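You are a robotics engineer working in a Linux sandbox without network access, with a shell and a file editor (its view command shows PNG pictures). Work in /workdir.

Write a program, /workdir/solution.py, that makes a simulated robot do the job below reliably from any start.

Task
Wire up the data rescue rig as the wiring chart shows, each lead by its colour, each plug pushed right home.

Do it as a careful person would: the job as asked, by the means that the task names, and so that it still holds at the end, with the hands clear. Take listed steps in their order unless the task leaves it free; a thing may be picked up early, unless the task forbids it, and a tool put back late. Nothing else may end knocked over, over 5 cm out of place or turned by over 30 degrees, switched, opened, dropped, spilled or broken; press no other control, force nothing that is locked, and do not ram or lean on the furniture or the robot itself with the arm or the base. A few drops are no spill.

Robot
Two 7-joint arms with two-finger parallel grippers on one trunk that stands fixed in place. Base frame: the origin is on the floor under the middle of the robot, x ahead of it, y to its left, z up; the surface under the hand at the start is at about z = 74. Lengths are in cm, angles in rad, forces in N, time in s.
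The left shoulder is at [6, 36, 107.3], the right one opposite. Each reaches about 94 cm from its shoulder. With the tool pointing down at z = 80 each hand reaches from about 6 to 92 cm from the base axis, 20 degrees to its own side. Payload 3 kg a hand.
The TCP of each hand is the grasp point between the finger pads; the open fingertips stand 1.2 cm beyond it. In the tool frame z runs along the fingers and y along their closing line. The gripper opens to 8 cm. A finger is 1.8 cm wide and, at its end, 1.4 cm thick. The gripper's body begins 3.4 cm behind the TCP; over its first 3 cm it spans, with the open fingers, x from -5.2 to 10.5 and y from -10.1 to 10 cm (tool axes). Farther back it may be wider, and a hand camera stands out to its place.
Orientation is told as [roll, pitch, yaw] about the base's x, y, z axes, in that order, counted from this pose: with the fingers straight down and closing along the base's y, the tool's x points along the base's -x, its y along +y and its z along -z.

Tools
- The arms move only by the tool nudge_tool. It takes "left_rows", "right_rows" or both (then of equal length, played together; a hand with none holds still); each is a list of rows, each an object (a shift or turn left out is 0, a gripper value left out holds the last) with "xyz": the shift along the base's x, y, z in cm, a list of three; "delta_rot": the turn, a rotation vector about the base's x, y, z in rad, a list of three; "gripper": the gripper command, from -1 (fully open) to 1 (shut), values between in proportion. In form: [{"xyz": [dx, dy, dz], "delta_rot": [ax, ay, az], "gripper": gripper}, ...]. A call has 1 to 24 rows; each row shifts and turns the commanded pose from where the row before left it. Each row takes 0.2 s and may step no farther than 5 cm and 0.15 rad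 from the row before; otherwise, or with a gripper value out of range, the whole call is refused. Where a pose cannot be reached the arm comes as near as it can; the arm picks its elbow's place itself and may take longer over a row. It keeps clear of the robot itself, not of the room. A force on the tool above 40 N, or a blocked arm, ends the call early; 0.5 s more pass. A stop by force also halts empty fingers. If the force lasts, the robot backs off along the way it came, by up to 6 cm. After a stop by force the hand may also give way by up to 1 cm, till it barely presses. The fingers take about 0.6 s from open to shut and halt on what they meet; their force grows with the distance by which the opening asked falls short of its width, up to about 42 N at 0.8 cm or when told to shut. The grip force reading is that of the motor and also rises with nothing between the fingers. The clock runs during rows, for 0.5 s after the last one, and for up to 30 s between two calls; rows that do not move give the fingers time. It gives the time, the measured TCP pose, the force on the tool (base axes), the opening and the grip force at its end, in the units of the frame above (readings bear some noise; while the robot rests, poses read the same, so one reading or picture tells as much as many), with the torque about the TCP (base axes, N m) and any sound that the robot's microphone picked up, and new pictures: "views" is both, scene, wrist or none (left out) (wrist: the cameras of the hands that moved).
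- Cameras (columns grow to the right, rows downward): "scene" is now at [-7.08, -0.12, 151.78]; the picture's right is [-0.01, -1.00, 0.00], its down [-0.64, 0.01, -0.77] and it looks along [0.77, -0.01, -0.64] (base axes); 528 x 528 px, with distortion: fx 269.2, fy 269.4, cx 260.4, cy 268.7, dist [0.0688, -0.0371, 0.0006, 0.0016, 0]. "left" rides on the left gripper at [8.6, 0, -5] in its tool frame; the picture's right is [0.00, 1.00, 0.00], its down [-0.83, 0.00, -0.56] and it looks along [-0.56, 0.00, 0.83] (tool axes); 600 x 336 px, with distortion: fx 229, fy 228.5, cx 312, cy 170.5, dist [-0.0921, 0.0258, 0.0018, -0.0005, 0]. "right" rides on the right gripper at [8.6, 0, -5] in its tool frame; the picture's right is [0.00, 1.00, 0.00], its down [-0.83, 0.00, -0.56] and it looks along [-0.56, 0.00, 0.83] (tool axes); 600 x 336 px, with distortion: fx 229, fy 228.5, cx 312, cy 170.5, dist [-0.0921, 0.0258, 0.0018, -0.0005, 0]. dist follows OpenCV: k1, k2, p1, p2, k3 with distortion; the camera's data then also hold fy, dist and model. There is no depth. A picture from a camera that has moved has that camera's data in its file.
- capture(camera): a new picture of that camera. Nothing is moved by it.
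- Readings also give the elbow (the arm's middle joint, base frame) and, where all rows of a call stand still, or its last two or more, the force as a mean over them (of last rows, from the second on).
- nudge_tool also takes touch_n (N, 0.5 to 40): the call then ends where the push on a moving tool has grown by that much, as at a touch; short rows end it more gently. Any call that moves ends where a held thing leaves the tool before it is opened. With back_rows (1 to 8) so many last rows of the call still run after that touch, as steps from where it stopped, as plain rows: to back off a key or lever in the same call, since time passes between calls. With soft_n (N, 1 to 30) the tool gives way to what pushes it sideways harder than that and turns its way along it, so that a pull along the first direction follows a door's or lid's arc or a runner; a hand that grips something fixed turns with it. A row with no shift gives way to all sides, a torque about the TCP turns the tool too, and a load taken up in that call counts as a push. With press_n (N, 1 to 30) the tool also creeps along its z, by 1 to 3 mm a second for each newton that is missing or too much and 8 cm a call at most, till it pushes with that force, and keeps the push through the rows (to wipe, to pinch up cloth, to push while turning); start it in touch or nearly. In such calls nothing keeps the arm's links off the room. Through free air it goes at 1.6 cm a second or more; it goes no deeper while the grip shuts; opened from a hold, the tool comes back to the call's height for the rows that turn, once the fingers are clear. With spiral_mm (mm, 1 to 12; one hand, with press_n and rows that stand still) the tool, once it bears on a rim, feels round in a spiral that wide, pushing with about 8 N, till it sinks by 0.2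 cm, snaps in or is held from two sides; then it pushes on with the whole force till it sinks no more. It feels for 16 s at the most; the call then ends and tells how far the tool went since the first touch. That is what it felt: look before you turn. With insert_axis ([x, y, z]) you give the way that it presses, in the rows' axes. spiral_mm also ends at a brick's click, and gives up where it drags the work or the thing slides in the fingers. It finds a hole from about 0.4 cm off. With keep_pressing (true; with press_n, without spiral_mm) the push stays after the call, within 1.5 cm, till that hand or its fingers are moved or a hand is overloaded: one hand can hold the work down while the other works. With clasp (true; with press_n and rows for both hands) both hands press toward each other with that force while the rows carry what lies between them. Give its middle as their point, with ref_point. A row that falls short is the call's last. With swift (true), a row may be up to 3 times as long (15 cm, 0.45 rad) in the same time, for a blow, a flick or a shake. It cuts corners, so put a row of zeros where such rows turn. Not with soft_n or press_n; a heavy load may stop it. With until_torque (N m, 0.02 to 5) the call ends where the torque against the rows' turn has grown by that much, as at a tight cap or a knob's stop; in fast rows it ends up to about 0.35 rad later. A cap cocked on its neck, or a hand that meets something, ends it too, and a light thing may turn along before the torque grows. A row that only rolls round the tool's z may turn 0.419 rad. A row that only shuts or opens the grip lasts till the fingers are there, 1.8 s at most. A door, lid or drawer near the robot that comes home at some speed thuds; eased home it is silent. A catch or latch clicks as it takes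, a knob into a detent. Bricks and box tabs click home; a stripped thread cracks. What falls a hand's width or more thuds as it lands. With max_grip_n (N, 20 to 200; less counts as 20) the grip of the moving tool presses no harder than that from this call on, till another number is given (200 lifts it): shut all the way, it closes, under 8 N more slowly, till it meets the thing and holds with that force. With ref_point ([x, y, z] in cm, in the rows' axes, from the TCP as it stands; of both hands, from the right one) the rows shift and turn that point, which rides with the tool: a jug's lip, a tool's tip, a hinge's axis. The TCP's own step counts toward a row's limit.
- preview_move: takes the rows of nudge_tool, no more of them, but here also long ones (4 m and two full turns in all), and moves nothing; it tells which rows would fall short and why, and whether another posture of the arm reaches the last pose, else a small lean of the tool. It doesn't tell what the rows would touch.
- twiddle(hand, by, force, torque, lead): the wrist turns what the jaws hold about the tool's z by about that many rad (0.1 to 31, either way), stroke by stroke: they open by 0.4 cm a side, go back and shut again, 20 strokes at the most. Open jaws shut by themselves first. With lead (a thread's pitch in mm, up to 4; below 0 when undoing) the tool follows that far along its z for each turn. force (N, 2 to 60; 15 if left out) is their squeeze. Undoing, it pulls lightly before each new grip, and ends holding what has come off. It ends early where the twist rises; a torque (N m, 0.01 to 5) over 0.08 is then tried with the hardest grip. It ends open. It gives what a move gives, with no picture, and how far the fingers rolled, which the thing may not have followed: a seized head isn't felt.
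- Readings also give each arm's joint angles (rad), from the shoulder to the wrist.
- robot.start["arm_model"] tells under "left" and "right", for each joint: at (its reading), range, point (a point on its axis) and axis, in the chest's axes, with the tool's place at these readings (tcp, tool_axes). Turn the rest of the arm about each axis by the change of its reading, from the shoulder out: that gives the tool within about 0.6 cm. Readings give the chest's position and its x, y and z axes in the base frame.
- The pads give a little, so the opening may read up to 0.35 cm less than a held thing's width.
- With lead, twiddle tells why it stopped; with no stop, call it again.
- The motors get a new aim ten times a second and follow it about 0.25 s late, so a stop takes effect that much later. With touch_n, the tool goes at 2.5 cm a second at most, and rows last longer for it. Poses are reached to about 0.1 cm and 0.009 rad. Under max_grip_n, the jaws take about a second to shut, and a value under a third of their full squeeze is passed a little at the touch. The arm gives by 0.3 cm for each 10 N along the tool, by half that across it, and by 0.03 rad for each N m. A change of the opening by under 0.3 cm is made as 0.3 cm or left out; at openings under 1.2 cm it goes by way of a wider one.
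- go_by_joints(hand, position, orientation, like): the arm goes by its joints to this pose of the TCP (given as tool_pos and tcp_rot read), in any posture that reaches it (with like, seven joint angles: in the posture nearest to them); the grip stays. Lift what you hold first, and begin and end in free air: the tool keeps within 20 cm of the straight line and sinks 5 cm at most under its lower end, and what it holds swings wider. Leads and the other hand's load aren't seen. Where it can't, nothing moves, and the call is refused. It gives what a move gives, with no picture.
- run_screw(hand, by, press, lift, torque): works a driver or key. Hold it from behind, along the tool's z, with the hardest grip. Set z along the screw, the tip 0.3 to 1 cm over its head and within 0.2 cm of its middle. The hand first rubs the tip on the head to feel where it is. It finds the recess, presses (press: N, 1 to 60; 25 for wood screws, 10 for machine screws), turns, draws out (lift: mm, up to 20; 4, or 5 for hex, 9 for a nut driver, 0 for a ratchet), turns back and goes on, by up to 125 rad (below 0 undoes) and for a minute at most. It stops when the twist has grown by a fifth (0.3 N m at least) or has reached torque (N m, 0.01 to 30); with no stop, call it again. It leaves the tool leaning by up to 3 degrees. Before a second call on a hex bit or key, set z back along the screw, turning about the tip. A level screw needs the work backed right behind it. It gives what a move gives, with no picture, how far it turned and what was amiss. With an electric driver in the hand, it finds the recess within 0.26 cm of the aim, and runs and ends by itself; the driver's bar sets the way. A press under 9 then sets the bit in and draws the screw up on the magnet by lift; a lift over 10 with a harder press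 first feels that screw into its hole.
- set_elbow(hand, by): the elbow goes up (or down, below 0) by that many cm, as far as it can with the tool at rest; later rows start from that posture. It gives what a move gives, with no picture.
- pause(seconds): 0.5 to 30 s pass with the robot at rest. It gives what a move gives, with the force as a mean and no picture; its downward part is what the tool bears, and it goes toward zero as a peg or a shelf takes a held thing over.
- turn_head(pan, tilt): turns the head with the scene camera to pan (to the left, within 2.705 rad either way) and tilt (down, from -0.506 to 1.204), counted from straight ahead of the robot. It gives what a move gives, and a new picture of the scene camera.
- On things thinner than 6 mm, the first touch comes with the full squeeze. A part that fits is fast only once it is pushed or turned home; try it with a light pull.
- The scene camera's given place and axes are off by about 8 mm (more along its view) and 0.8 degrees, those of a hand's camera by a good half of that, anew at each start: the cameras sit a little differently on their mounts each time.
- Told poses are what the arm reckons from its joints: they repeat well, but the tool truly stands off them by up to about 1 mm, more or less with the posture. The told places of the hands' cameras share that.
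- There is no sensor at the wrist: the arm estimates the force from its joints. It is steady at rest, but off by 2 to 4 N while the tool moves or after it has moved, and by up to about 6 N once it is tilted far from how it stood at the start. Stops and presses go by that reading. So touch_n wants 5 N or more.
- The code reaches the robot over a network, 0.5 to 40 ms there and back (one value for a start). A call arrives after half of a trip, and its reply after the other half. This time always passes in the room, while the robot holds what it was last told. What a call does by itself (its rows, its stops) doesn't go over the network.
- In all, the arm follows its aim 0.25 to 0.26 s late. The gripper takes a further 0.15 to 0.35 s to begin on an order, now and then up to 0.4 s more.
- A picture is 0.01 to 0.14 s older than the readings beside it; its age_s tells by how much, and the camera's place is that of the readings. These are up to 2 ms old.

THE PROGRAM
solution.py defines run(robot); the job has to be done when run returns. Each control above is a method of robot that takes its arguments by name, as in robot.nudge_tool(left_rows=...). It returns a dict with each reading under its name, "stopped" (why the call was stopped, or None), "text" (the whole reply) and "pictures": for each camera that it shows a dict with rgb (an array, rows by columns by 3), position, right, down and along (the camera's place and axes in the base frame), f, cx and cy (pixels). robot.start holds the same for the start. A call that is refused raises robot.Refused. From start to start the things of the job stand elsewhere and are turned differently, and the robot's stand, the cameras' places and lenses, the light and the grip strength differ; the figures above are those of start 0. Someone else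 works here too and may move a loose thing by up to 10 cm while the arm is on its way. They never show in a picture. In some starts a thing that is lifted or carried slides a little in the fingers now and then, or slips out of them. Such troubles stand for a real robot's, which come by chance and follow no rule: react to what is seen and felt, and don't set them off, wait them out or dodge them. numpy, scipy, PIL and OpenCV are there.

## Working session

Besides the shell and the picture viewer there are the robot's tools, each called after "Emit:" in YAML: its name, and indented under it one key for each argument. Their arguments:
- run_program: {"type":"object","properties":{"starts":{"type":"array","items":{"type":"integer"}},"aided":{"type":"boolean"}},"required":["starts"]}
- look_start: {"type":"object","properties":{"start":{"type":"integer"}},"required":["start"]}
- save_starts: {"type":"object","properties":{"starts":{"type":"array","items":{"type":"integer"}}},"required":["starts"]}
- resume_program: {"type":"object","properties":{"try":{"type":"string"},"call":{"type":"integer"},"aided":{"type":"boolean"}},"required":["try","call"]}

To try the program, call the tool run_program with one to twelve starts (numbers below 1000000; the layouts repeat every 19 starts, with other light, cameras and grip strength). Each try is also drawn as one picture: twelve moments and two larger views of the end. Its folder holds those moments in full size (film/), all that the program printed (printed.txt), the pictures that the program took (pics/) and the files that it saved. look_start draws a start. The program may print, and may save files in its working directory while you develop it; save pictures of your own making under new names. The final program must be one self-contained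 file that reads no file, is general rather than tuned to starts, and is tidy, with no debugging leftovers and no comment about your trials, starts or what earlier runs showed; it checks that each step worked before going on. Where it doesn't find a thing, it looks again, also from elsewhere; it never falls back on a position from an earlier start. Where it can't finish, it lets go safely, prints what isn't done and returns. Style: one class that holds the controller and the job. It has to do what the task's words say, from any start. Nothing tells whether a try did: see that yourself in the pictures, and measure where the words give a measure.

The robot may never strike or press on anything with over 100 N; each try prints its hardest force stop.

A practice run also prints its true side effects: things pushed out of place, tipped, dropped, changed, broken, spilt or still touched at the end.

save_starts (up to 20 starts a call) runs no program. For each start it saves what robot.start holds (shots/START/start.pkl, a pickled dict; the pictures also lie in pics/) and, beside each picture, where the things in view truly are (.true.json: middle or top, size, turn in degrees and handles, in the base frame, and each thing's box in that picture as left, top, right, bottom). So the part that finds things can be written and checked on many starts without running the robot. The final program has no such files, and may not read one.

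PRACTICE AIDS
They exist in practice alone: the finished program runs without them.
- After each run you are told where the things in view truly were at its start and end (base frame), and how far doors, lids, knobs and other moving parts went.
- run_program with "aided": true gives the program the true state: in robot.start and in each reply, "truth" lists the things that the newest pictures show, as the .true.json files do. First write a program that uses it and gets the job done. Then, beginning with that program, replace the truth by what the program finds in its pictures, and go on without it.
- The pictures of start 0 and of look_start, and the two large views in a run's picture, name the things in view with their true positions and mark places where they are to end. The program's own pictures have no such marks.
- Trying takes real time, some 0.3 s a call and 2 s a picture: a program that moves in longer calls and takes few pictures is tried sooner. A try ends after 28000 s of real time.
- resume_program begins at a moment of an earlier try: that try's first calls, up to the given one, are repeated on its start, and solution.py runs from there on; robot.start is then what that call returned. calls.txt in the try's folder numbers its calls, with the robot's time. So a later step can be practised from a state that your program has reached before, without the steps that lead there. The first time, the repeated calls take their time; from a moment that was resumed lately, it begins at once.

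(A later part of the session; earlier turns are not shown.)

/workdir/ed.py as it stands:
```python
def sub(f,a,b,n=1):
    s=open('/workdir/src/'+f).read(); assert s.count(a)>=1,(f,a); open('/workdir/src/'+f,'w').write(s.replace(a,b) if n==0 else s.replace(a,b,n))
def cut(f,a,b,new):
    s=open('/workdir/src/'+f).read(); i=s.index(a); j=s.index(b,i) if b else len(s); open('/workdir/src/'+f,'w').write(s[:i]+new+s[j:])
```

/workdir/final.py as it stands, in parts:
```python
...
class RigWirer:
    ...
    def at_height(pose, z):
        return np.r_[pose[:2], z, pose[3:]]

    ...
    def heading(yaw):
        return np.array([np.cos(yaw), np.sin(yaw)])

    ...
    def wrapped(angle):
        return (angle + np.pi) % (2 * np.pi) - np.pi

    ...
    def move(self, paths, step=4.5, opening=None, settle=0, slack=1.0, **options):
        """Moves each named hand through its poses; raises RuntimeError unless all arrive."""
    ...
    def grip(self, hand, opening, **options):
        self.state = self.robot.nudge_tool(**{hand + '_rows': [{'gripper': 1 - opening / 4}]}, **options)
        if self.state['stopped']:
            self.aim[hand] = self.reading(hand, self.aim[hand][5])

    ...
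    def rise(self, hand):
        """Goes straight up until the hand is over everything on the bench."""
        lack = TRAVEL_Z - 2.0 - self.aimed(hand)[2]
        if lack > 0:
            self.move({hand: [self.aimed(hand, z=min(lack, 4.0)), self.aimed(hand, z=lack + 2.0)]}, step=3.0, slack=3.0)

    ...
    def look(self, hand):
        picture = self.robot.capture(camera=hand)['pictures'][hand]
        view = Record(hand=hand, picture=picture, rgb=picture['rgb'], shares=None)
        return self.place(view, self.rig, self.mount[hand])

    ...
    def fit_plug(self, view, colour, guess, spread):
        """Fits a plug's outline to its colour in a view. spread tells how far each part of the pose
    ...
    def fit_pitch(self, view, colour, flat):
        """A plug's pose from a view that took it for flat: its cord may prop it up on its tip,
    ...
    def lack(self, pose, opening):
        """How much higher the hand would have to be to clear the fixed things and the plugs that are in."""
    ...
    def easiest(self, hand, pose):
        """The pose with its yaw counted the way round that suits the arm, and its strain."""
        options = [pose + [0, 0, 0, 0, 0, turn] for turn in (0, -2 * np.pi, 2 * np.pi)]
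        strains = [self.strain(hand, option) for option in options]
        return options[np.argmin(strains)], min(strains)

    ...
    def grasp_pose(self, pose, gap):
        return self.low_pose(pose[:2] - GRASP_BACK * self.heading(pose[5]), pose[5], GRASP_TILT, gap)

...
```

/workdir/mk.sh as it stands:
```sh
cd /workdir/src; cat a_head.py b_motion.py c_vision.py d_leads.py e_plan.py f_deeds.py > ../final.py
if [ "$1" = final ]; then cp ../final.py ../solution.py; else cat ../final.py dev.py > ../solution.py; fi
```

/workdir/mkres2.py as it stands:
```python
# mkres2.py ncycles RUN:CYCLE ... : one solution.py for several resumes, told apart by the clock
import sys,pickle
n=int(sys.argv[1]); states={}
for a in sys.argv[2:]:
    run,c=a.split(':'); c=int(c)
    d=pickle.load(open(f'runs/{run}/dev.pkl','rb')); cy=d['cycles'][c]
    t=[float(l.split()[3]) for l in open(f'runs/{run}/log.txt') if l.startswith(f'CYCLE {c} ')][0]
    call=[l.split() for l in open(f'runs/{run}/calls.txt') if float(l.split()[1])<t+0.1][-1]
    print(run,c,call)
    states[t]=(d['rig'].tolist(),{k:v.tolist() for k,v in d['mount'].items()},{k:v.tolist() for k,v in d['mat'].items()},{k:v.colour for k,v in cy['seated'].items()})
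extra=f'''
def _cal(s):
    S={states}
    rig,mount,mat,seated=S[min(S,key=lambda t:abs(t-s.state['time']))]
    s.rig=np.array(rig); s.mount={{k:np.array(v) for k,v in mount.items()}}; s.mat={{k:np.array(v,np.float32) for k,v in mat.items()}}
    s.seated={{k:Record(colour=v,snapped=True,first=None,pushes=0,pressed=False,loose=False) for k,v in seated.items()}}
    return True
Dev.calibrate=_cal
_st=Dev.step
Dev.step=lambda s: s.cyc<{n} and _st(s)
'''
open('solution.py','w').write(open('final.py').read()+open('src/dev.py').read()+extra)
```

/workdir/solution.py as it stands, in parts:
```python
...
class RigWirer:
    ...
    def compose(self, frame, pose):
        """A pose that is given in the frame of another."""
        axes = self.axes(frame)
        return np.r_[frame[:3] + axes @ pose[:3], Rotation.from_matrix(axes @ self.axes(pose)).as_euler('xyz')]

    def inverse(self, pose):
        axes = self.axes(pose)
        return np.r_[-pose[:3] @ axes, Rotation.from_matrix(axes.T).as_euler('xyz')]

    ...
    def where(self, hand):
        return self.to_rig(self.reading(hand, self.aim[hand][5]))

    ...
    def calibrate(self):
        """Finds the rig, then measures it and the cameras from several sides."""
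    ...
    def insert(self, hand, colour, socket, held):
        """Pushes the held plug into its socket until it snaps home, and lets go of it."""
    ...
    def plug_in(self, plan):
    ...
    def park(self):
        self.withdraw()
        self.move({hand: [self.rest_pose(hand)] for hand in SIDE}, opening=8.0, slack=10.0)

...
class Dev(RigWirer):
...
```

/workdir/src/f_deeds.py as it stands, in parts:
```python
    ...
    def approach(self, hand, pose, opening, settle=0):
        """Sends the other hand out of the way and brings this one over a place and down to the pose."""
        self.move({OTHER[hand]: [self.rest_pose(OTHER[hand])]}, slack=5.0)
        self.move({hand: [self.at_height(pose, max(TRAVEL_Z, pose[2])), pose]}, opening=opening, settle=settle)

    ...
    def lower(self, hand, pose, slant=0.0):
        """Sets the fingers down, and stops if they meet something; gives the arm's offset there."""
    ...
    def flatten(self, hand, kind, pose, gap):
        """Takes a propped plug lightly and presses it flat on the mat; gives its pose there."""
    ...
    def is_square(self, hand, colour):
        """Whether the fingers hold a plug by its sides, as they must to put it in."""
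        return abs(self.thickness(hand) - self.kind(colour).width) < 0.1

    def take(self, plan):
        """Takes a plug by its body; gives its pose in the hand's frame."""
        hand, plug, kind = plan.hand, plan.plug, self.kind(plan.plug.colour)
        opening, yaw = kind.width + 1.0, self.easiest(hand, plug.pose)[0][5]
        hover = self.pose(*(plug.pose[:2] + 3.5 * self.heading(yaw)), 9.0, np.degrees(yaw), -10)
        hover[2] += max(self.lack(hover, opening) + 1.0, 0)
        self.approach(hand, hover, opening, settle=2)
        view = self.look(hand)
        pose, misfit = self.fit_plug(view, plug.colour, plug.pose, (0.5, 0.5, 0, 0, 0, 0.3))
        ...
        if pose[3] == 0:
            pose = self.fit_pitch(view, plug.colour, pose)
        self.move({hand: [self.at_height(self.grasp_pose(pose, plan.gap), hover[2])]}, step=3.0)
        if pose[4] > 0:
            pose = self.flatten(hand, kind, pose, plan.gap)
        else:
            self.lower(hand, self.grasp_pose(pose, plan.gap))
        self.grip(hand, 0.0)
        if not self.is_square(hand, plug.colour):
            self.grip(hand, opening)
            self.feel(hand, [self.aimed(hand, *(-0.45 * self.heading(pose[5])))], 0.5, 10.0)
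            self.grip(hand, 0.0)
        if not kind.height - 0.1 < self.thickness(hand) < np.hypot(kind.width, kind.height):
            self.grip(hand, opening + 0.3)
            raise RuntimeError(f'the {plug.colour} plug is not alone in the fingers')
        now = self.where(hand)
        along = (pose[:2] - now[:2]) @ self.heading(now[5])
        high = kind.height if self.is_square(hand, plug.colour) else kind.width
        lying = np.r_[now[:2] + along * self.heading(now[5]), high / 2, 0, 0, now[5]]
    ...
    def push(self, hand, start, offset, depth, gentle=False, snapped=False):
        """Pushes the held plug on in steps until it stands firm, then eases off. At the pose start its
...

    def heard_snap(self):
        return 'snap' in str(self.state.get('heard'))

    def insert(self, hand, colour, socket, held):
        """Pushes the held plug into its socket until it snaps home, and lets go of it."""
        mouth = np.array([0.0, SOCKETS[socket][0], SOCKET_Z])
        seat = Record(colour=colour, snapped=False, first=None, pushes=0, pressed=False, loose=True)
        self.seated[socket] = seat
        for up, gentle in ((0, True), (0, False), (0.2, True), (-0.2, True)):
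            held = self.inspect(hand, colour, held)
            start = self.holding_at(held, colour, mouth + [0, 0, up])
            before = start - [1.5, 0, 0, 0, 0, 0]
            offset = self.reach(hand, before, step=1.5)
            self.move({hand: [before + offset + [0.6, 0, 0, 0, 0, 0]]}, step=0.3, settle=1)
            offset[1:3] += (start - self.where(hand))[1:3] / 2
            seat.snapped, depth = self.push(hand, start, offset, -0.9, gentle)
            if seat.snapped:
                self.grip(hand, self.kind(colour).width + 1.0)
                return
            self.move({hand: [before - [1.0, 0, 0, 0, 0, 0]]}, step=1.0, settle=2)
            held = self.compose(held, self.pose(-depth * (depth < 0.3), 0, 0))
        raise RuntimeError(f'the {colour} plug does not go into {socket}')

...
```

Emit:
resume_program:
  try: "052_start1004"
  call: 207
  aided: true

```text
start 1004: the program ran to its end; ended at 408 s after 56 calls; force stops 0; side effects: none; picture: runs/059_start1004/film.png
truly, at the start (base frame, cm): red lead middle [48.3, 25.8, 74.3]; red plug middle [45.8, 47.7, 74.6], turned 7.0 degrees; red plug middle [50.8, 4.0, 74.6], turned -172.0 degrees; yellow lead middle [51.9, 17.0, 74.3]; yellow plug middle [56.2, 42.1, 74.6], turned -10.0 degrees; yellow plug middle [47.6, -8.2, 74.6], turned 170.0 degrees; blue lead middle [60.0, 9.5, 74.2]; blue plug middle [60.1, 31.5, 74.5], turned 0.0 degrees; blue plug middle [60.0, -12.5, 74.5], turned 180.0 degrees; green lead middle [56.7, 0.5, 74.3]; green plug middle [62.2, 22.0, 74.7], turned -15.0 degrees; green plug middle [52.6, -21.3, 74.6], turned 170.0 degrees; lithium cell middle [56.5, -44.7, 75.3], turned -90.0 degrees; lithium cell middle [61.7, -44.7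, 75.3], turned 90.0 degrees; cleaning pen middle [59.9, 59.7, 80.3], turned -90.0 degrees; screen cleaner middle [53.3, 59.7, 79.6], turned -90.0 degrees
truly, at the end (base frame, cm): red lead middle [51.3, 33.2, 75.7]; red plug middle [62.2, 40.3, 77.2], turned -90.0 degrees; red plug middle [62.2, 22.7, 77.1], turned -28.0 degrees; yellow lead middle [50.7, 19.7, 75.3]; yellow plug middle [62.2, 32.7, 77.1], turned 175.0 degrees; yellow plug middle [62.2, 7.2, 77.2], turned -90.0 degrees; blue lead middle [53.7, 3.2, 75.3]; blue plug middle [58.8, 19.4, 74.5], turned -27.0 degrees; blue plug middle [62.2, 2.4, 77.2], turned -90.0 degrees; green lead middle [49.2, -7.0, 74.9]; green plug middle [56.3, 8.1, 74.7], turned -56.0 degrees; green plug middle [62.4, -16.1, 77.1], turned -90.0 degrees; soft brush middle [50.0, 66.3, 79.9], turned -90.0 degrees; screen cleaner middle [53.3, 59.7, 79.6], turned -90.0 degrees; swab tube middle [56.6, 66.3, 79.7], turned -90.0 degrees; cleaning pen middle [59.9, 59.7, 80.3], turned -90.0 degrees
0 {('b', 58.0, 20.0): '1.7/-38', ('g', 61.0, 20.0): '1.7/-38', ('g', 52.0, -21.0): '1.3/-164'}
Not done: blue into dock DATA, green into cloner LAN, green into store LAN
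 0:d-gx.
```

Emit:
resume_program:
  try: "051_start107"
  call: 24
  aided: true

```text
start 107: the program ran to its end; ended at 119 s after 68 calls; force stops 1, the hardest at 40 N; side effects: none; picture: runs/060_start107/film.png
truly, at the start (base frame, cm): red lead middle [53.7, 27.1, 74.4]; red plug middle [56.3, 48.9, 74.6], turned -2.0 degrees; red plug middle [47.2, 6.4, 74.6], turned 156.0 degrees; yellow lead middle [54.4, 19.9, 74.3]; yellow plug middle [48.9, 44.8, 74.6], turned 13.0 degrees; yellow plug middle [59.7, -5.0, 74.6], turned -176.0 degrees; blue lead middle [57.0, 10.4, 74.4]; blue plug middle [56.9, 32.0, 74.5], turned 12.0 degrees; blue plug middle [54.4, -11.3, 74.5], turned 176.0 degrees; green lead middle [55.3, 4.6, 74.4]; green plug middle [59.6, 25.8, 74.6], turned -3.0 degrees; green plug middle [50.4, -16.4, 74.6], turned -177.0 degrees; wiring chart middle [85.1, -0.7, 87.3], turned -88.0 degrees; screen cleaner middle [53.3, 59.7, 79.6], turned -90.0 degrees; cleaning pen middle [59.9, 59.7, 80.3], turned -90.0 degrees; lithium cell middle [56.5, -44.7, 75.3], turned -90.0 degrees
truly, at the end (base frame, cm): red lead middle [53.7, 27.1, 74.4]; red plug middle [56.3, 48.9, 74.6], turned -2.0 degrees; red plug middle [47.2, 6.4, 74.6], turned 156.0 degrees; yellow lead middle [54.2, 19.9, 74.3]; yellow plug middle [48.9, 44.9, 74.6], turned 13.0 degrees; yellow plug middle [59.7, -5.0, 74.6], turned -170.0 degrees; blue lead middle [56.0, 10.5, 74.3]; blue plug middle [56.9, 32.4, 74.5], turned 6.0 degrees; blue plug middle [54.4, -11.4, 74.5], turned 176.0 degrees; green lead middle [50.5, -6.9, 74.8]; green plug middle [59.0, 7.9, 74.7], turned -47.0 degrees; green plug middle [62.4, -16.1, 77.1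], turned -90.0 degrees; soft brush middle [50.0, 66.3, 79.9], turned -90.0 degrees; screen cleaner middle [53.3, 59.7, 79.6], turned -90.0 degrees; swab tube middle [56.6, 66.3, 79.7], turned -90.0 degrees; cleaning pen middle [59.9, 59.7, 80.3], turned -90.0 degrees
0 {('b', 57.0, 32.0): '1.0/12', ('b', 54.0, -11.0): '1.0/176', ('g', 60.0, 26.0): '1.3/-3', ('g', 50.0, -16.0): '1.3/-177'}
Not done: red into supply 12 V, red into dock 12 V, yellow into supply 19 V, yellow into cloner 19 V, blue into dock DATA, blue into cloner SOURCE, green into cloner LAN, green into store LAN
 0:d-gxx.
```

```bash
cd /workdir && grep -E "fit pic|true|push|grip" runs/059_start1004/log.txt | cut -c1-150 | uniq; echo; grep -E "fit pic|true|push|grip" runs/060_start107/log.txt | cut -c1-150; grep -B8 "push (" runs/060_start107/log.txt | cut -c1-110
```

```text
   fit pic 4 green guess [-11.92 -30.66   0.65   0.     0.   -73.17] -> [-11.85 -30.7    0.65   0.     0.   -73.65] 0.09
      true [-11.91 -30.9    0.6    0.     0.   -74.13] [74.0, 75.3]
     grip right 1.42 45.1  
   fit pic 5 green guess [ -6.64 -25.97   3.16   0.11   0.17   0.06] -> [ -6.64 -25.9    3.16   0.11   0.17   0.06] 0.07
      true [ -6.5  -26.01   3.1    0.     5.    -0.13] [76.2, 78.0]
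   fit pic 5 green guess [ -6.64 -25.97   3.16   0.11   0.17   0.06] -> [ -6.64 -25.9    3.05   0.11  -3.19   0.06] 0.07
      true [ -6.5  -26.01   3.1    0.     5.    -0.13] [76.2, 78.0]
   start push [ -3.09 -26.12   3.99   0.11  -5.96   0.  ]
   push (False, np.float64(1.1885385814090312))
   fit pic 6 green guess [ -5.09 -25.98   3.15   0.06   0.17   0.11] -> [ -5.09 -25.94   3.15   0.06   0.17   0.11] 0.08
      true [ -5.   -26.11   3.1    0.     4.    -0.13] [76.3, 77.9]
   fit pic 6 green guess [ -5.09 -25.98   3.15   0.06   0.17   0.11] -> [ -5.09 -25.94   3.04   0.06  -2.45   0.11] 0.07
      true [ -5.   -26.11   3.1    0.     4.    -0.13] [76.3, 77.9]
   start push [ -3.09 -26.16   3.99   0.11  -5.96   0.  ]
   push (True, np.float64(1.4086918848604961))
     grip right 2.5 0.1  

   fit pic 4 green guess [-13.13 -25.99   0.65   0.     0.   -86.39] -> [-12.96 -26.2    0.65   0.     0.   -86.73] 0.08
      true [-13.11 -26.47   0.6    0.     0.   -87.06] [74.0, 75.3]
     grip right 1.43 43.2  
   fit pic 5 green guess [ -6.88 -25.88   3.08  -0.4   -0.11   0.19] -> [ -6.88 -25.73   3.08  -0.4   -0.11   0.19] 0.1
      true [ -6.61 -25.88   3.1    0.    13.    -0.06] [75.9, 78.3]
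   fit pic 5 green guess [ -6.88 -25.88   3.08  -0.4   -0.11   0.19] -> [ -6.88 -25.74   3.02  -0.4  -11.48   0.19] 0.06
      true [ -6.61 -25.88   3.1    0.    13.    -0.06] [75.9, 78.3]
   start push [ -3.01 -26.2    3.81  -0.23   0.     0.08]
   push (False, np.float64(0.7467636067661876))
   fit pic 6 green guess [ -5.35 -25.95   2.83  -0.06  -5.46   0.27] -> [ -5.35 -25.94   2.83  -0.06  -5.46   0.27] 0.07
      true [ -5.11 -26.08   2.8    0.     6.     0.94] [75.9, 77.7]
   fit pic 6 green guess [ -5.35 -25.95   2.83  -0.06  -5.46   0.27] -> [ -5.35 -25.94   2.87  -0.06  -5.26   0.27] 0.07
      true [ -5.11 -26.08   2.8    0.     6.     0.94] [75.9, 77.7]
   start push [ -3.01 -26.21   3.81  -0.23   0.     0.08]
   push (False, np.float64(0.7668036318906699))
   fit pic 7 green guess [ -5.3  -25.9    2.92  -0.06  -5.46   0.27] -> [ -5.3  -25.92   2.92  -0.06  -5.46   0.27] 0.07
      true [ -5.01 -26.08   2.9    0.     5.     0.94] [76.0, 77.8]
   fit pic 7 green guess [ -5.3  -25.9    2.92  -0.06  -5.46   0.27] -> [ -5.3  -25.92   2.88  -0.06  -5.     0.27] 0.07
      true [ -5.01 -26.08   2.9    0.     5.     0.94] [76.0, 77.8]
   start push [ -3.01 -26.19   4.01  -0.23   0.     0.08]
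   push (True, np.float64(1.2967655663786155))
     grip right 2.51 0.0  
     75.0 right [ -2.65 -26.2    3.79  -0.29   0.29   0.51] lag [ 0.45 -0.18  0.12] F [-8.  3.  2.] 1.41 [ 0.4
     75.9 right [ -2.56 -26.2    3.8   -0.29   0.4    0.51] lag [ 0.61 -0.18  0.11] F [-12.   2.   3.] 1.41 [ 
     76.8 right [ -2.37 -26.2    3.83  -0.23   0.4    0.46] lag [ 0.67 -0.18  0.08] F [-16.   1.   6.] 1.41 [ 
     77.8 right [ -2.36 -26.2    3.83  -0.23   0.63   0.57] lag [ 0.91 -0.18  0.08] F [-21.   0.   7.] 1.41 [ 
     78.7 right [ -2.33 -26.21   3.85  -0.29   0.8    0.63] lag [ 1.13 -0.17  0.06] F [-29.   1.  10.] 1.41 [ 
     79.6 right [ -2.3  -26.21   3.83  -0.4    0.92   0.63] lag [ 1.27 -0.17  0.08] F [-32.  -0.  10.] 1.41 [ 
     80.5 right [ -2.26 -26.21   3.83  -0.4    1.03   0.63] lag [ 1.33 -0.17  0.08] F [-34.  -1.  12.] 1.41 [ 
     81.5 right [ -2.25 -26.2    3.81  -0.29   0.57   0.51] lag [ 0.52 -0.18  0.1 ] F [-12.   4.   4.] 1.41 [ 
   push (False, np.float64(0.7467636067661876))
--
     90.2 right [ -2.77 -26.24   3.8   -0.29   0.11   0.34] lag [ 0.29 -0.15  0.1 ] F [-3.  1.  2.] 1.41 [ 0.4
     91.2 right [ -2.76 -26.23   3.81  -0.4    0.29   0.34] lag [ 0.53 -0.16  0.09] F [-12.  -1.   5.] 1.41 [ 
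     92.1 right [ -2.56 -26.2    3.83  -0.29   0.29   0.51] lag [ 0.58 -0.19  0.07] F [-12.   0.   5.] 1.41 [ 
     93.0 right [ -2.35 -26.2    3.84  -0.29   0.4    0.46] lag [ 0.62 -0.19  0.06] F [-16.  -1.   6.] 1.41 [ 
     93.9 right [ -2.34 -26.2    3.85  -0.29   0.63   0.46] lag [ 0.86 -0.19  0.05] F [-22.  -2.   8.] 1.41 [ 
     94.9 right [ -2.3  -26.21   3.86  -0.29   0.8    0.63] lag [ 1.07 -0.18  0.04] F [-27.  -1.   9.] 1.41 [ 
     95.8 right [ -2.24 -26.23   3.88  -0.4    0.97   0.63] lag [ 1.26 -0.16  0.02] F [-34.  -3.  12.] 1.41 [ 
     96.7 right [ -2.23 -26.22   3.85  -0.29   0.52   0.51] lag [ 0.48 -0.17  0.05] F [-13.  -0.   5.] 1.41 [ 
   push (False, np.float64(0.7668036318906699))
--
     106.4 right [ -2.55 -26.21   3.91  -0.4    0.29   0.34] lag [ 0.35 -0.14  0.2 ] F [-9. -0. -0.] 1.41 [ 0.
     107.4 right [ -2.39 -26.21   3.93  -0.29   0.4    0.34] lag [ 0.44 -0.14  0.18] F [-11.  -0.  -0.] 1.41 [
     108.3 right [ -2.34 -26.21   3.94  -0.29   0.52   0.51] lag [ 0.64 -0.14  0.17] F [-16.   0.   1.] 1.41 [
     109.2 right [ -2.25 -26.19   3.96  -0.4    0.69   0.51] lag [ 0.8  -0.16  0.15] F [-21.  -1.   3.] 1.41 [
     110.1 right [ -2.15 -26.21   3.95  -0.4    0.92   0.46] lag [ 0.95 -0.14  0.16] F [-25.  -2.   4.] 1.41 [
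     111.0 right [ -1.93 -26.2    4.    -0.4    1.09   0.57] lag [ 0.98 -0.15  0.11] F [-28.  -1.   5.] 1.41 [
     112.0 right [ -1.83 -26.19   3.99  -0.4    1.32   0.51] lag [ 1.13 -0.16  0.12] F [-32.  -1.   6.] 1.41 [
     112.9 right [ -1.71 -26.19   3.99  -0.4    0.97   0.05] lag [0. 0. 0.] F [-3.  2. -0.] 1.41 [ 0.3  0.6  0
   push (True, np.float64(1.2967655663786155))
```

```bash
cd /workdir && cat > e1.py <<'EOF'
from ed import *
sub('f_deeds.py', """            seat.snapped, depth = self.push(hand, start, offset, -0.9, gentle)
            if seat.snapped:
""", """            seat.snapped, depth = self.push(hand, start, offset, -0.9, gentle)
            if not seat.snapped and depth > 0.5:
                seat.snapped, depth = self.unjam(hand, start, offset, depth)
            if seat.snapped:
""")
sub('f_deeds.py', """    def heard_snap(self):
""", """    def unjam(self, hand, start, offset, depth):
        \"\"\"Pushes again on a plug that sticks half way in, with the end raised that its cord pulls down.\"\"\"
        raised = start + [0, 0, 0.3, 0, 0, 0]
        self.move({hand: [raised + offset + [depth, 0, 0, 0, 0, 0]]}, settle=1, slack=2.0)
        return self.push(hand, raised, offset, depth, snapped=self.heard_snap())

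    def heard_snap(self):
""")
cut('f_deeds.py', """    def take(self, plan):""", """        if not self.is_square(hand, plug.colour):
            self.grip(hand, opening)
""", '''    def close_on(self, plan, guess):
        """Finds a plug from just above it, and shuts the fingers on its body; gives where it lay."""
        hand, colour, kind = plan.hand, plan.plug.colour, self.kind(plan.plug.colour)
        opening, yaw = kind.width + 1.0, self.easiest(hand, guess)[0][5]
        hover = self.pose(*(guess[:2] + 3.5 * self.heading(yaw)), 9.0, np.degrees(yaw), -10)
        hover[2] += max(self.lack(hover, opening) + 1.0, 0)
        self.approach(hand, hover, opening, settle=2)
        view = self.look(hand)
        pose, misfit = self.fit_plug(view, colour, guess, (0.5, 0.5, 0, 0, 0, 0.3))
        if misfit > 0.35 or np.linalg.norm(pose[:2] - guess[:2]) > 0.8:
            raise RuntimeError(f'the {colour} plug is no longer where it was')
        pose[5] = yaw + self.wrapped(pose[5] - yaw)
        if pose[3] == 0 and guess is plan.plug.pose:
            pose = self.fit_pitch(view, colour, pose)
        self.move({hand: [self.at_height(self.grasp_pose(pose, plan.gap), hover[2])]}, step=3.0)
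        if pose[4] > 0:
            pose = self.flatten(hand, kind, pose, plan.gap)
        else:
            self.lower(hand, self.grasp_pose(pose, plan.gap))
        self.grip(hand, 0.0)
        return pose

    def take(self, plan):
        """Takes a plug by its body; gives its pose in the hand's frame. A cord beside the plug can
        squeeze it out of place as the fingers shut; then it is taken anew."""
        hand, plug, kind = plan.hand, plan.plug, self.kind(plan.plug.colour)
        opening, pose = kind.width + 1.0, self.close_on(plan, plug.pose)
        if self.is_square(hand, plug.colour):
            flat = np.r_[pose[:2], kind.height / 2, 0, 0, pose[5]]
            found, misfit = self.fit_plug(self.look(hand), plug.colour, flat, (0.7, 0.7, 0, 0, 0, 0))
            if misfit < 0.3 and np.linalg.norm(found - flat) > 0.5:
                self.grip(hand, opening)
                self.rise(hand)
                pose = self.close_on(plan, found)
''')
EOF
python3 e1.py && bash mk.sh && sed -n '/def close_on/,/def draw_through/p' final.py && python3 mkres2.py 1 052_start1004:7 051_start107:0 055_start1013:4
```

```text
    def close_on(self, plan, guess):
        """Finds a plug from just above it, and shuts the fingers on its body; gives where it lay."""
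        hand, colour, kind = plan.hand, plan.plug.colour, self.kind(plan.plug.colour)
        opening, yaw = kind.width + 1.0, self.easiest(hand, guess)[0][5]
        hover = self.pose(*(guess[:2] + 3.5 * self.heading(yaw)), 9.0, np.degrees(yaw), -10)
        hover[2] += max(self.lack(hover, opening) + 1.0, 0)
        self.approach(hand, hover, opening, settle=2)
        view = self.look(hand)
        pose, misfit = self.fit_plug(view, colour, guess, (0.5, 0.5, 0, 0, 0, 0.3))
        if misfit > 0.35 or np.linalg.norm(pose[:2] - guess[:2]) > 0.8:
            raise RuntimeError(f'the {colour} plug is no longer where it was')
        pose[5] = yaw + self.wrapped(pose[5] - yaw)
        if pose[3] == 0 and guess is plan.plug.pose:
            pose = self.fit_pitch(view, colour, pose)
        self.move({hand: [self.at_height(self.grasp_pose(pose, plan.gap), hover[2])]}, step=3.0)
        if pose[4] > 0:
            pose = self.flatten(hand, kind, pose, plan.gap)
        else:
            self.lower(hand, self.grasp_pose(pose, plan.gap))
        self.grip(hand, 0.0)
        return pose

    def take(self, plan):
        """Takes a plug by its body; gives its pose in the hand's frame. A cord beside the plug can
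        squeeze it out of place as the fingers shut; then it is taken anew."""
        hand, plug, kind = plan.hand, plan.plug, self.kind(plan.plug.colour)
        opening, pose = kind.width + 1.0, self.close_on(plan, plug.pose)
        if self.is_square(hand, plug.colour):
            flat = np.r_[pose[:2], kind.height / 2, 0, 0, pose[5]]
            found, misfit = self.fit_plug(self.look(hand), plug.colour, flat, (0.7, 0.7, 0, 0, 0, 0))
            if misfit < 0.3 and np.linalg.norm(found - flat) > 0.5:
                self.grip(hand, opening)
                self.rise(hand)
                pose = self.close_on(plan, found)
        if not self.is_square(hand, plug.colour):
            self.grip(hand, opening)
            self.feel(hand, [self.aimed(hand, *(-0.45 * self.heading(pose[5])))], 0.5, 10.0)
            self.grip(hand, 0.0)
        if not kind.height - 0.1 < self.thickness(hand) < np.hypot(kind.width, kind.height):
            self.grip(hand, opening + 0.3)
            raise RuntimeError(f'the {plug.colour} plug is not alone in the fingers')
        now = self.where(hand)
        along = (pose[:2] - now[:2]) @ self.heading(now[5])
        high = kind.height if self.is_square(hand, plug.colour) else kind.width
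        lying = np.r_[now[:2] + along * self.heading(now[5]), high / 2, 0, 0, now[5]]
        clear = self.aimed(hand, *(-2.5 * self.heading(now[5])), 0.3)
        if plan.covered and self.lack(clear, kind.width) <= 0:
            self.feel(hand, [self.aimed(hand, z=0.3), clear], 0.5, 10.0)
        return self.compose(self.inverse(now), lying)

    def draw_through(self, hand, pose, socket):
052_start1004 7 ['205', '326.0', 's', 'nudge_tool']
051_start107 0 ['23', '19.4', 's', 'capture']
055_start1013 4 ['127', '195.2', 's', 'capture']
```

Emit:
resume_program:
  try: "051_start107"
  call: 24
  aided: true

```text
start 107: the program ran to its end; ended at 87 s after 36 calls; force stops 0; side effects: none; picture: runs/061_start107/film.png
truly, at the start (base frame, cm): red lead middle [53.7, 27.1, 74.4]; red plug middle [56.3, 48.9, 74.6], turned -2.0 degrees; red plug middle [47.2, 6.4, 74.6], turned 156.0 degrees; yellow lead middle [54.4, 19.9, 74.3]; yellow plug middle [48.9, 44.8, 74.6], turned 13.0 degrees; yellow plug middle [59.7, -5.0, 74.6], turned -176.0 degrees; blue lead middle [57.0, 10.4, 74.4]; blue plug middle [56.9, 32.0, 74.5], turned 12.0 degrees; blue plug middle [54.4, -11.3, 74.5], turned 176.0 degrees; green lead middle [55.3, 4.6, 74.4]; green plug middle [59.6, 25.8, 74.6], turned -3.0 degrees; green plug middle [50.4, -16.4, 74.6], turned -177.0 degrees; wiring chart middle [85.1, -0.7, 87.3], turned -88.0 degrees; screen cleaner middle [53.3, 59.7, 79.6], turned -90.0 degrees; cleaning pen middle [59.9, 59.7, 80.3], turned -90.0 degrees; lithium cell middle [56.5, -44.7, 75.3], turned -90.0 degrees
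truly, at the end (base frame, cm): red lead middle [53.7, 27.1, 74.4]; red plug middle [56.3, 48.9, 74.6], turned -2.0 degrees; red plug middle [47.2, 6.4, 74.6], turned 156.0 degrees; yellow lead middle [54.2, 19.9, 74.3]; yellow plug middle [48.9, 44.9, 74.6], turned 13.0 degrees; yellow plug middle [59.7, -5.0, 74.6], turned -170.0 degrees; blue lead middle [56.1, 10.5, 74.3]; blue plug middle [56.9, 32.4, 74.5], turned 6.0 degrees; blue plug middle [54.4, -11.4, 74.5], turned 176.0 degrees; green lead middle [50.5, -6.9, 74.9]; green plug middle [59.1, 7.8, 74.7], turned -50.0 degrees; green plug middle [62.4, -16.1, 77.2], turned -90.0 degrees; soft brush middle [50.0, 66.3, 79.9], turned -90.0 degrees; screen cleaner middle [53.3, 59.7, 79.6], turned -90.0 degrees; swab tube middle [56.6, 66.3, 79.7], turned -90.0 degrees; cleaning pen middle [59.9, 59.7, 80.3], turned -90.0 degrees
0 {('b', 57.0, 32.0): '1.0/12', ('b', 54.0, -11.0): '1.0/176', ('g', 60.0, 26.0): '1.3/-3', ('g', 50.0, -16.0): '1.3/-177'}
Not done: red into supply 12 V, red into dock 12 V, yellow into supply 19 V, yellow into cloner 19 V, blue into dock DATA, blue into cloner SOURCE, green into cloner LAN, green into store LAN
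 0:d-g.
```

Emit:
resume_program:
  try: "055_start1013"
  call: 128
  aided: true

```text
start 1013: the program ran to its end; ended at 242 s after 31 calls; force stops 0; side effects: none; picture: runs/062_start1013/film.png
truly, at the start (base frame, cm): red lead middle [44.4, 4.3, 74.3]; red plug middle [42.9, 26.2, 74.6], turned 4.0 degrees; red plug middle [45.8, -17.7, 74.6], turned -176.0 degrees; yellow lead middle [58.9, 13.2, 74.3]; yellow plug middle [58.0, 38.7, 74.6], turned 2.0 degrees; yellow plug middle [60.7, -12.3, 74.6], turned -173.0 degrees; blue lead middle [57.3, -0.3, 74.4]; blue plug middle [62.3, 21.1, 74.5], turned -14.0 degrees; blue plug middle [53.7, -22.0, 74.5], turned 173.0 degrees; green lead middle [59.0, -12.5, 74.3]; green plug middle [60.4, 9.6, 74.6], turned -4.0 degrees; green plug middle [57.6, -34.7, 74.6], turned 176.0 degrees; cleaning pen middle [59.9, 49.7, 80.3], turned -90.0 degrees; screen cleaner middle [53.3, 49.7, 79.6], turned -90.0 degrees; lithium cell middle [56.5, -54.7, 75.3], turned -90.0 degrees; lithium cell middle [61.7, -54.7, 75.3], turned 90.0 degrees
truly, at the end (base frame, cm): red lead middle [51.2, 21.7, 75.5]; red plug middle [62.2, 12.7, 77.2], turned -90.0 degrees; yellow lead middle [53.2, 10.8, 75.3]; yellow plug middle [62.2, -2.8, 77.2], turned -90.0 degrees; blue lead middle [52.2, -0.4, 74.4]; blue plug middle [61.3, 19.0, 74.5], turned -35.0 degrees; blue plug middle [52.3, -21.3, 74.5], turned -158.0 degrees; green lead middle [53.0, -12.4, 74.3]; green plug middle [59.2, 6.8, 74.6], turned -41.0 degrees; green plug middle [57.5, -33.2, 74.6], turned -166.0 degrees; soft brush middle [50.0, 56.3, 79.9], turned -90.0 degrees; screen cleaner middle [53.3, 49.7, 79.6], turned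 -90.0 degrees; swab tube middle [56.6, 56.3, 79.7], turned -90.0 degrees; cleaning pen middle [59.9, 49.7, 80.3], turned -90.0 degrees; lithium cell middle [56.5, -54.7, 75.3], turned -90.0 degrees; lithium cell middle [56.5, -64.3, 75.3], turned 90.0 degrees
0 {('b', 62.0, 19.0): '1.0/-25', ('b', 52.0, -21.0): '1.0/-157', ('g', 59.0, 7.0): '1.3/-41', ('g', 58.0, -33.0): '1.3/-166'}
Not done: yellow into cloner 19 V, blue into dock DATA, blue into cloner SOURCE, green into cloner LAN, green into store LAN
 0:g-y.
```

```bash
cd /workdir && grep -E "fit pic|true|push|grip" runs/061_start107/log.txt | cut -c1-150 | uniq; echo; grep -E "fit pic|true|push|grip" runs/062_start1013/log.txt | cut -c1-150
```

```text
   fit pic 4 green guess [-13.11 -25.94   0.65   0.     0.   -86.41] -> [-12.98 -26.17   0.65   0.     0.   -86.75] 0.08
      true [-13.11 -26.47   0.6    0.     0.   -87.06] [74.0, 75.3]
     grip right 1.41 42.6  
   fit pic 5 green guess [-12.98 -26.17   0.65   0.     0.   -86.75] -> [-12.84 -26.1    0.65   0.     0.   -86.75] 0.07
      true [-13.01 -26.47   0.7    0.     0.   -86.06] [74.0, 75.3]
   fit pic 6 green guess [ -6.84 -25.88   3.13  -0.17  -0.29   0.32] -> [ -6.84 -25.73   3.13  -0.17  -0.29   0.32] 0.08
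      true [ -6.61 -25.88   3.2    0.     0.    -0.06] [76.5, 77.8]
   fit pic 6 green guess [ -6.84 -25.88   3.13  -0.17  -0.29   0.32] -> [ -6.84 -25.72   3.16  -0.17   0.62   0.32] 0.07
      true [ -6.61 -25.88   3.2    0.     0.    -0.06] [76.5, 77.8]
   start push [ -3.01 -26.2    4.05  -0.11  -5.79   0.  ]
   push (True, np.float64(1.335944442547569))
     grip right 2.51 0.1  

   fit pic 4 yellow guess [-12.79 -11.44   0.6    0.     0.   -82.22] -> [-12.84 -11.31   0.6    0.     0.   -81.81] 0.2
      true [-12.78 -11.54   0.7    0.     0.   -81.04] [74.0, 75.3]
     grip left 1.11 44.2  
   fit pic 5 yellow guess [-12.84 -11.31   0.6    0.     0.   -81.81] -> [-12.77 -11.32   0.6    0.     0.   -81.81] 0.09
      true [-12.78 -11.64   0.6    0.     0.   -82.04] [74.0, 75.2]
   fit pic 6 yellow guess [-6.22 -2.71  3.14 -0.11 -0.34 -0.05] -> [-6.22 -2.58  3.14 -0.11 -0.34 -0.05] 0.11
      true [-5.87 -2.75  3.1   0.    0.   -0.04] [76.4, 77.7]
   fit pic 6 yellow guess [-6.22 -2.71  3.14 -0.11 -0.34 -0.05] -> [-6.22 -2.58  3.21 -0.11  3.05 -0.05] 0.1
      true [-5.87 -2.75  3.1   0.    0.   -0.04] [76.4, 77.7]
   start push [-2.6  -2.93  4.31  0.   -5.96 -0.  ]
   push (True, np.float64(0.6600550220986228))
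     grip left 2.16 0.1  
```

```bash
cd /workdir && grep -n capture runs/060_start107/calls.txt | tail -12; grep -n -B3 -A3 capture runs/056_start1013/calls.txt | sed -n '/^1[34][0-9]/p' | head -30; grep -E "grip|fit pic" -B1 runs/060_start107/log.txt | cut -c1-100 | head -12;  grep -E "grip" -B1 runs/056_start1013/log.txt | cut -c1-100 | head -3
```

```text
19:19 16.9 s capture
20:20 16.9 s capture
22:22 19.4 s capture
23:23 19.4 s capture
26:26 27.2 s capture
27:27 27.3 s capture
29:29 29.2 s capture
30:30 29.2 s capture
33:33 39.5 s capture
41:41 66.7 s capture
58:58 83.2 s capture
74:74 98.4 s capture
130:130 196.2 s capture
131:131 196.3 s capture
132-132 198.2 s nudge_tool
133:133 198.2 s capture
134:134 198.2 s capture
135-135 202.8 s nudge_tool
136-136 206.5 s nudge_tool
137:137 206.6 s capture
138-138 208.2 s nudge_tool
139-139 210.1 s nudge_tool
140-140 212.6 s nudge_tool
141-141 213.8 s nudge_tool
142-142 223.1 s nudge_tool
143:143 223.2 s capture
144-144 224.6 s nudge_tool
145-145 225.7 s nudge_tool
146-146 226.6 s nudge_tool
148-148 228.5 s nudge_tool
149-149 229.4 s nudge_tool
     39.5 right [-13.11 -29.35   8.93  -0.23   9.97 -86.29] lag [ 0.19 -0.13  0.07] F [0. 1. 1.] 2.4
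   fit pic 4 green guess [-13.13 -25.99   0.65   0.     0.   -86.39] -> [-12.96 -26.2    0.65   0.  
--
     44.8 right [-12.92 -25.78   1.43  -0.23  -5.9  -86.63] lag [ 0.15 -0.15  0.03] F [-1.  2. -0.] 
     grip right 1.43 43.2  
--
     66.7 right [ -7.29 -25.88   3.85  -0.63  -6.02   0.23] lag [ 0.18 -0.17  0.12] F [-2.  2.  1.] 
   fit pic 5 green guess [ -6.88 -25.88   3.08  -0.4   -0.11   0.19] -> [ -6.88 -25.73   3.08  -0.4 
      true [ -6.61 -25.88   3.1    0.    13.    -0.06] [75.9, 78.3]
   fit pic 5 green guess [ -6.88 -25.88   3.08  -0.4   -0.11   0.19] -> [ -6.88 -25.74   3.02  -0.4 
--
     83.2 right [ -5.67 -26.1    3.69  -0.29   0.     0.34] lag [ 0.16 -0.1   0.12] F [-0.  2.  0.] 
     212.6 left [-12.89 -10.96   1.74   0.11  -6.02 -82.32] lag [-0.05  0.08 -0.01] F [ 1.  1. -0.] 
     grip left 1.08 43.8  
--
```

```bash
cd /workdir && python3 mkres2.py 1 051_start107:0 055_start1013:4 >/dev/null && cat >> solution.py <<'EOF'

def _work(s):
    s.calibrate()
    if s.state['time']<100:
        s.aim['right'][:3]+=[0.18,-0.17,0.12]
        held=s.compose(s.inverse(s.where('right')),s.pose(-6.88,-25.88,3.08,0.19,0.11,-0.4))
        s.insert('right','green','store LAN',held)
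    else:
        plug=Record(colour='yellow',pose=s.pose(-12.86,-11.29,0.6,-82.61))
        plan=Record(hand='left',plug=plug,socket='cloner 19 V',gap=0.42,draw=None,covered=False)
        co=s.close_on
        s.close_on=lambda p,g: g if g is plug.pose else co(p,g)
        s.plug_in(plan)
    s.park()
Dev.work=_work
EOF
```

```text
(no output)
```

Emit:
resume_program:
  try: "060_start107"
  call: 40
  aided: true

```text
start 107: the program ran to its end; ended at 89 s after 20 calls; force stops 0; side effects: none; picture: runs/063_start107/film.png
truly, at the start (base frame, cm): red lead middle [53.7, 27.1, 74.4]; red plug middle [56.3, 48.9, 74.6], turned -2.0 degrees; red plug middle [47.2, 6.4, 74.6], turned 156.0 degrees; yellow lead middle [54.4, 19.9, 74.3]; yellow plug middle [48.9, 44.8, 74.6], turned 13.0 degrees; yellow plug middle [59.7, -5.0, 74.6], turned -176.0 degrees; blue lead middle [57.0, 10.4, 74.4]; blue plug middle [56.9, 32.0, 74.5], turned 12.0 degrees; blue plug middle [54.4, -11.3, 74.5], turned 176.0 degrees; green lead middle [55.3, 4.6, 74.4]; green plug middle [59.6, 25.8, 74.6], turned -3.0 degrees; green plug middle [50.4, -16.4, 74.6], turned -177.0 degrees; wiring chart middle [85.1, -0.7, 87.3], turned -88.0 degrees; screen cleaner middle [53.3, 59.7, 79.6], turned -90.0 degrees; cleaning pen middle [59.9, 59.7, 80.3], turned -90.0 degrees; lithium cell middle [56.5, -44.7, 75.3], turned -90.0 degrees
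truly, at the end (base frame, cm): red lead middle [53.7, 27.1, 74.4]; red plug middle [56.3, 48.9, 74.6], turned -2.0 degrees; red plug middle [47.2, 6.4, 74.6], turned 156.0 degrees; yellow lead middle [54.2, 19.9, 74.3]; yellow plug middle [48.9, 44.9, 74.6], turned 13.0 degrees; yellow plug middle [59.7, -5.0, 74.6], turned -170.0 degrees; blue lead middle [56.1, 10.5, 74.3]; blue plug middle [56.9, 32.4, 74.5], turned 6.0 degrees; blue plug middle [54.4, -11.4, 74.5], turned 176.0 degrees; green lead middle [50.5, -6.9, 75.0]; green plug middle [59.1, 7.8, 74.7], turned -50.0 degrees; green plug middle [62.4, -16.1, 77.2], turned -90.0 degrees; soft brush middle [50.0, 66.3, 79.9], turned -90.0 degrees; screen cleaner middle [53.3, 59.7, 79.6], turned -90.0 degrees; swab tube middle [56.6, 66.3, 79.7], turned -90.0 degrees; cleaning pen middle [59.9, 59.7, 80.3], turned -90.0 degrees
.
```

Emit:
resume_program:
  try: "056_start1013"
  call: 141
  aided: true

```text
start 1013: the program ran to its end; ended at 255 s after 28 calls; force stops 0; side effects: none; picture: runs/064_start1013/film.png
truly, at the start (base frame, cm): red lead middle [44.4, 4.3, 74.3]; red plug middle [42.9, 26.2, 74.6], turned 4.0 degrees; red plug middle [45.8, -17.7, 74.6], turned -176.0 degrees; yellow lead middle [58.9, 13.2, 74.3]; yellow plug middle [58.0, 38.7, 74.6], turned 2.0 degrees; yellow plug middle [60.7, -12.3, 74.6], turned -173.0 degrees; blue lead middle [57.3, -0.3, 74.4]; blue plug middle [62.3, 21.1, 74.5], turned -14.0 degrees; blue plug middle [53.7, -22.0, 74.5], turned 173.0 degrees; green lead middle [59.0, -12.5, 74.3]; green plug middle [60.4, 9.6, 74.6], turned -4.0 degrees; green plug middle [57.6, -34.7, 74.6], turned 176.0 degrees; cleaning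 pen middle [59.9, 49.7, 80.3], turned -90.0 degrees; screen cleaner middle [53.3, 49.7, 79.6], turned -90.0 degrees; lithium cell middle [56.5, -54.7, 75.3], turned -90.0 degrees; lithium cell middle [61.7, -54.7, 75.3], turned 90.0 degrees
truly, at the end (base frame, cm): red lead middle [51.2, 21.7, 75.5]; red plug middle [62.2, 12.7, 77.2], turned -90.0 degrees; yellow lead middle [53.0, 10.4, 75.3]; yellow plug middle [62.2, -2.8, 77.2], turned -90.0 degrees; blue lead middle [52.3, -0.5, 74.4]; blue plug middle [61.4, 19.0, 74.5], turned -33.0 degrees; blue plug middle [52.2, -21.3, 74.5], turned -158.0 degrees; green lead middle [53.0, -12.5, 74.3]; green plug middle [59.2, 6.8, 74.6], turned -41.0 degrees; green plug middle [57.5, -33.3, 74.6], turned -166.0 degrees; soft brush middle [50.0, 56.3, 79.9], turned -90.0 degrees; screen cleaner middle [53.3, 49.7, 79.6], turned -90.0 degrees; swab tube middle [56.6, 56.3, 79.7], turned -90.0 degrees; cleaning pen middle [59.9, 49.7, 80.3], turned -90.0 degrees; lithium cell middle [56.5, -54.7, 75.3], turned -90.0 degrees; lithium cell middle [56.5, -64.3, 75.3], turned 90.0 degrees
.
```

```bash
cd /workdir && grep -E "fit pic|true|push|grip|right \[ -[23]\." runs/063_start107/log.txt | cut -c1-110 | uniq; echo; grep -E "fit pic|true|push|grip" runs/064_start1013/log.txt | cut -c1-150
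```

```text
   fit pic 0 green guess [ -6.88 -25.88   3.08  -0.4   -0.11   0.19] -> [ -6.88 -25.75   3.08  -0.4   -0.11   
      true [ -6.71 -25.88   3.2    0.    -1.    -0.06] [76.5, 77.9]
   fit pic 0 green guess [ -6.88 -25.88   3.08  -0.4   -0.11   0.19] -> [ -6.88 -25.75   3.19  -0.4    1.56   
      true [ -6.71 -25.88   3.2    0.    -1.    -0.06] [76.5, 77.9]
   start push [ -3.11 -26.22   4.     0.12  -5.96   0.11]
     70.1 right [ -3.84 -26.24   4.01   0.11  -5.9   -0.17] lag [ 0.19 -0.16  0.14] F [-2.  1.  1.] 1.43 [ 0.4
     71.0 right [ -3.57 -26.19   4.01   0.11  -5.9   -0.17] lag [ 0.17 -0.21  0.14] F [-1.  2.  1.] 1.43 [ 0.4
     71.9 right [ -3.28 -26.25   4.03   0.11  -5.9   -0.17] lag [ 0.13 -0.15  0.12] F [-1.  2.  2.] 1.43 [ 0.4
     72.8 right [ -3.09 -26.22   4.02   0.11  -5.9   -0.17] lag [ 0.19 -0.18  0.13] F [-1.  2.  2.] 1.43 [ 0.4
     73.8 right [ -2.89 -26.16   3.95   0.11  -5.79  -0.17] lag [ 0.24 -0.24  0.2 ] F [-2.  2. -1.] 1.43 [ 0.4
     74.7 right [ -2.71 -26.19   3.94   0.11  -5.67  -0.17] lag [ 0.31 -0.21  0.21] F [-4.  2. -1.] 1.43 [ 0.4
     75.6 right [ -2.42 -26.19   3.93   0.23  -5.67  -0.17] lag [ 0.27 -0.21  0.22] F [-4.  2. -2.] 1.43 [ 0.4
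     76.5 right [ -2.31 -26.19   3.92   0.11  -5.56  -0.06] lag [ 0.41 -0.21  0.23] F [-8.  2. -0.] 1.43 [ 0.4
     77.5 right [ -2.22 -26.18   3.96   0.11  -5.56  -0.17] lag [ 0.57 -0.22  0.19] F [-12.   1.   1.] 1.43 [ 
     78.4 right [ -2.13 -26.17   3.94   0.    -5.5   -0.17] lag [ 0.73 -0.23  0.21] F [-17.  -0.   2.] 1.43 [ 
   push (True, np.float64(1.3787568806640378))
     grip right 2.53 0.1  

   fit pic 0 yellow guess [-12.86 -11.29   0.6    0.     0.   -82.61] -> [-12.6  -12.37   0.6    0.     0.   -82.61] 0.18
      true [-12.68 -12.64   0.6    0.     1.   -83.04] [74.0, 75.3]
     grip left 2.19 0.0  
   fit pic 1 yellow guess [-12.6  -12.37   0.6    0.     0.   -82.61] -> [ -12.57  -12.71    0.6     0.      0.   -100.79] 0.16
      true [-12.48 -13.04   0.6    0.     0.   259.96] [74.0, 75.2]
     grip left 1.11 43.7  
   fit pic 2 yellow guess [-6.27 -2.88  3.13 -0.11 -0.11 -0.23] -> [-6.27 -2.78  3.13 -0.11 -0.11 -0.23] 0.09
      true [-6.07 -2.95  3.1   0.    0.   -1.04] [76.5, 77.7]
   fit pic 2 yellow guess [-6.27 -2.88  3.13 -0.11 -0.11 -0.23] -> [-6.27 -2.78  3.14 -0.11  2.22 -0.23] 0.09
      true [-6.07 -2.95  3.1   0.    0.   -1.04] [76.5, 77.7]
   start push [-2.64 -2.9   4.31  0.   -5.9  -0.  ]
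   push (True, np.float64(0.8497435375862967))
     grip left 2.19 0.0  
```

```bash
cd /workdir && python3 mkres2.py 1 051_start107:0 055_start1013:4 >/dev/null && cat >> solution.py <<'EOF'

def _work(s):
    s.calibrate()
    s.aim['right'][:3]+=[0.18,-0.17,0.12]
    held=s.compose(s.inverse(s.where('right')),s.pose(-6.8,-25.75,3.45,0.19,-7.0,-0.4))
    s.inspect=lambda h,c,held: (s.look(h),held)[1]
    s.insert('right','green','store LAN',held)
    s.park()
Dev.work=_work
EOF
```

```text
(no output)
```

Emit:
resume_program:
  try: "060_start107"
  call: 40
  aided: true

```text
start 107: the program ran to its end; ended at 120 s after 53 calls; force stops 0; side effects: none; picture: runs/065_start107/film.png
truly, at the start (base frame, cm): red lead middle [53.7, 27.1, 74.4]; red plug middle [56.3, 48.9, 74.6], turned -2.0 degrees; red plug middle [47.2, 6.4, 74.6], turned 156.0 degrees; yellow lead middle [54.4, 19.9, 74.3]; yellow plug middle [48.9, 44.8, 74.6], turned 13.0 degrees; yellow plug middle [59.7, -5.0, 74.6], turned -176.0 degrees; blue lead middle [57.0, 10.4, 74.4]; blue plug middle [56.9, 32.0, 74.5], turned 12.0 degrees; blue plug middle [54.4, -11.3, 74.5], turned 176.0 degrees; green lead middle [55.3, 4.6, 74.4]; green plug middle [59.6, 25.8, 74.6], turned -3.0 degrees; green plug middle [50.4, -16.4, 74.6], turned -177.0 degrees; wiring chart middle [85.1, -0.7, 87.3], turned -88.0 degrees; screen cleaner middle [53.3, 59.7, 79.6], turned -90.0 degrees; cleaning pen middle [59.9, 59.7, 80.3], turned -90.0 degrees; lithium cell middle [56.5, -44.7, 75.3], turned -90.0 degrees
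truly, at the end (base frame, cm): red lead middle [53.7, 27.1, 74.4]; red plug middle [56.3, 48.9, 74.6], turned -2.0 degrees; red plug middle [47.2, 6.4, 74.6], turned 156.0 degrees; yellow lead middle [54.2, 19.9, 74.3]; yellow plug middle [48.9, 44.9, 74.6], turned 13.0 degrees; yellow plug middle [59.7, -5.0, 74.6], turned -170.0 degrees; blue lead middle [56.1, 10.5, 74.3]; blue plug middle [56.9, 32.4, 74.5], turned 6.0 degrees; blue plug middle [54.4, -11.4, 74.5], turned 176.0 degrees; green lead middle [50.4, -6.8, 74.8]; green plug middle [59.1, 7.8, 74.7], turned -50.0 degrees; green plug middle [62.4, -16.1, 77.1], turned -90.0 degrees; soft brush middle [50.0, 66.3, 79.9], turned -90.0 degrees; screen cleaner middle [53.3, 59.7, 79.6], turned -90.0 degrees; swab tube middle [56.6, 66.3, 79.7], turned -90.0 degrees; cleaning pen middle [59.9, 59.7, 80.3], turned -90.0 degrees
x0.02x0.41
```

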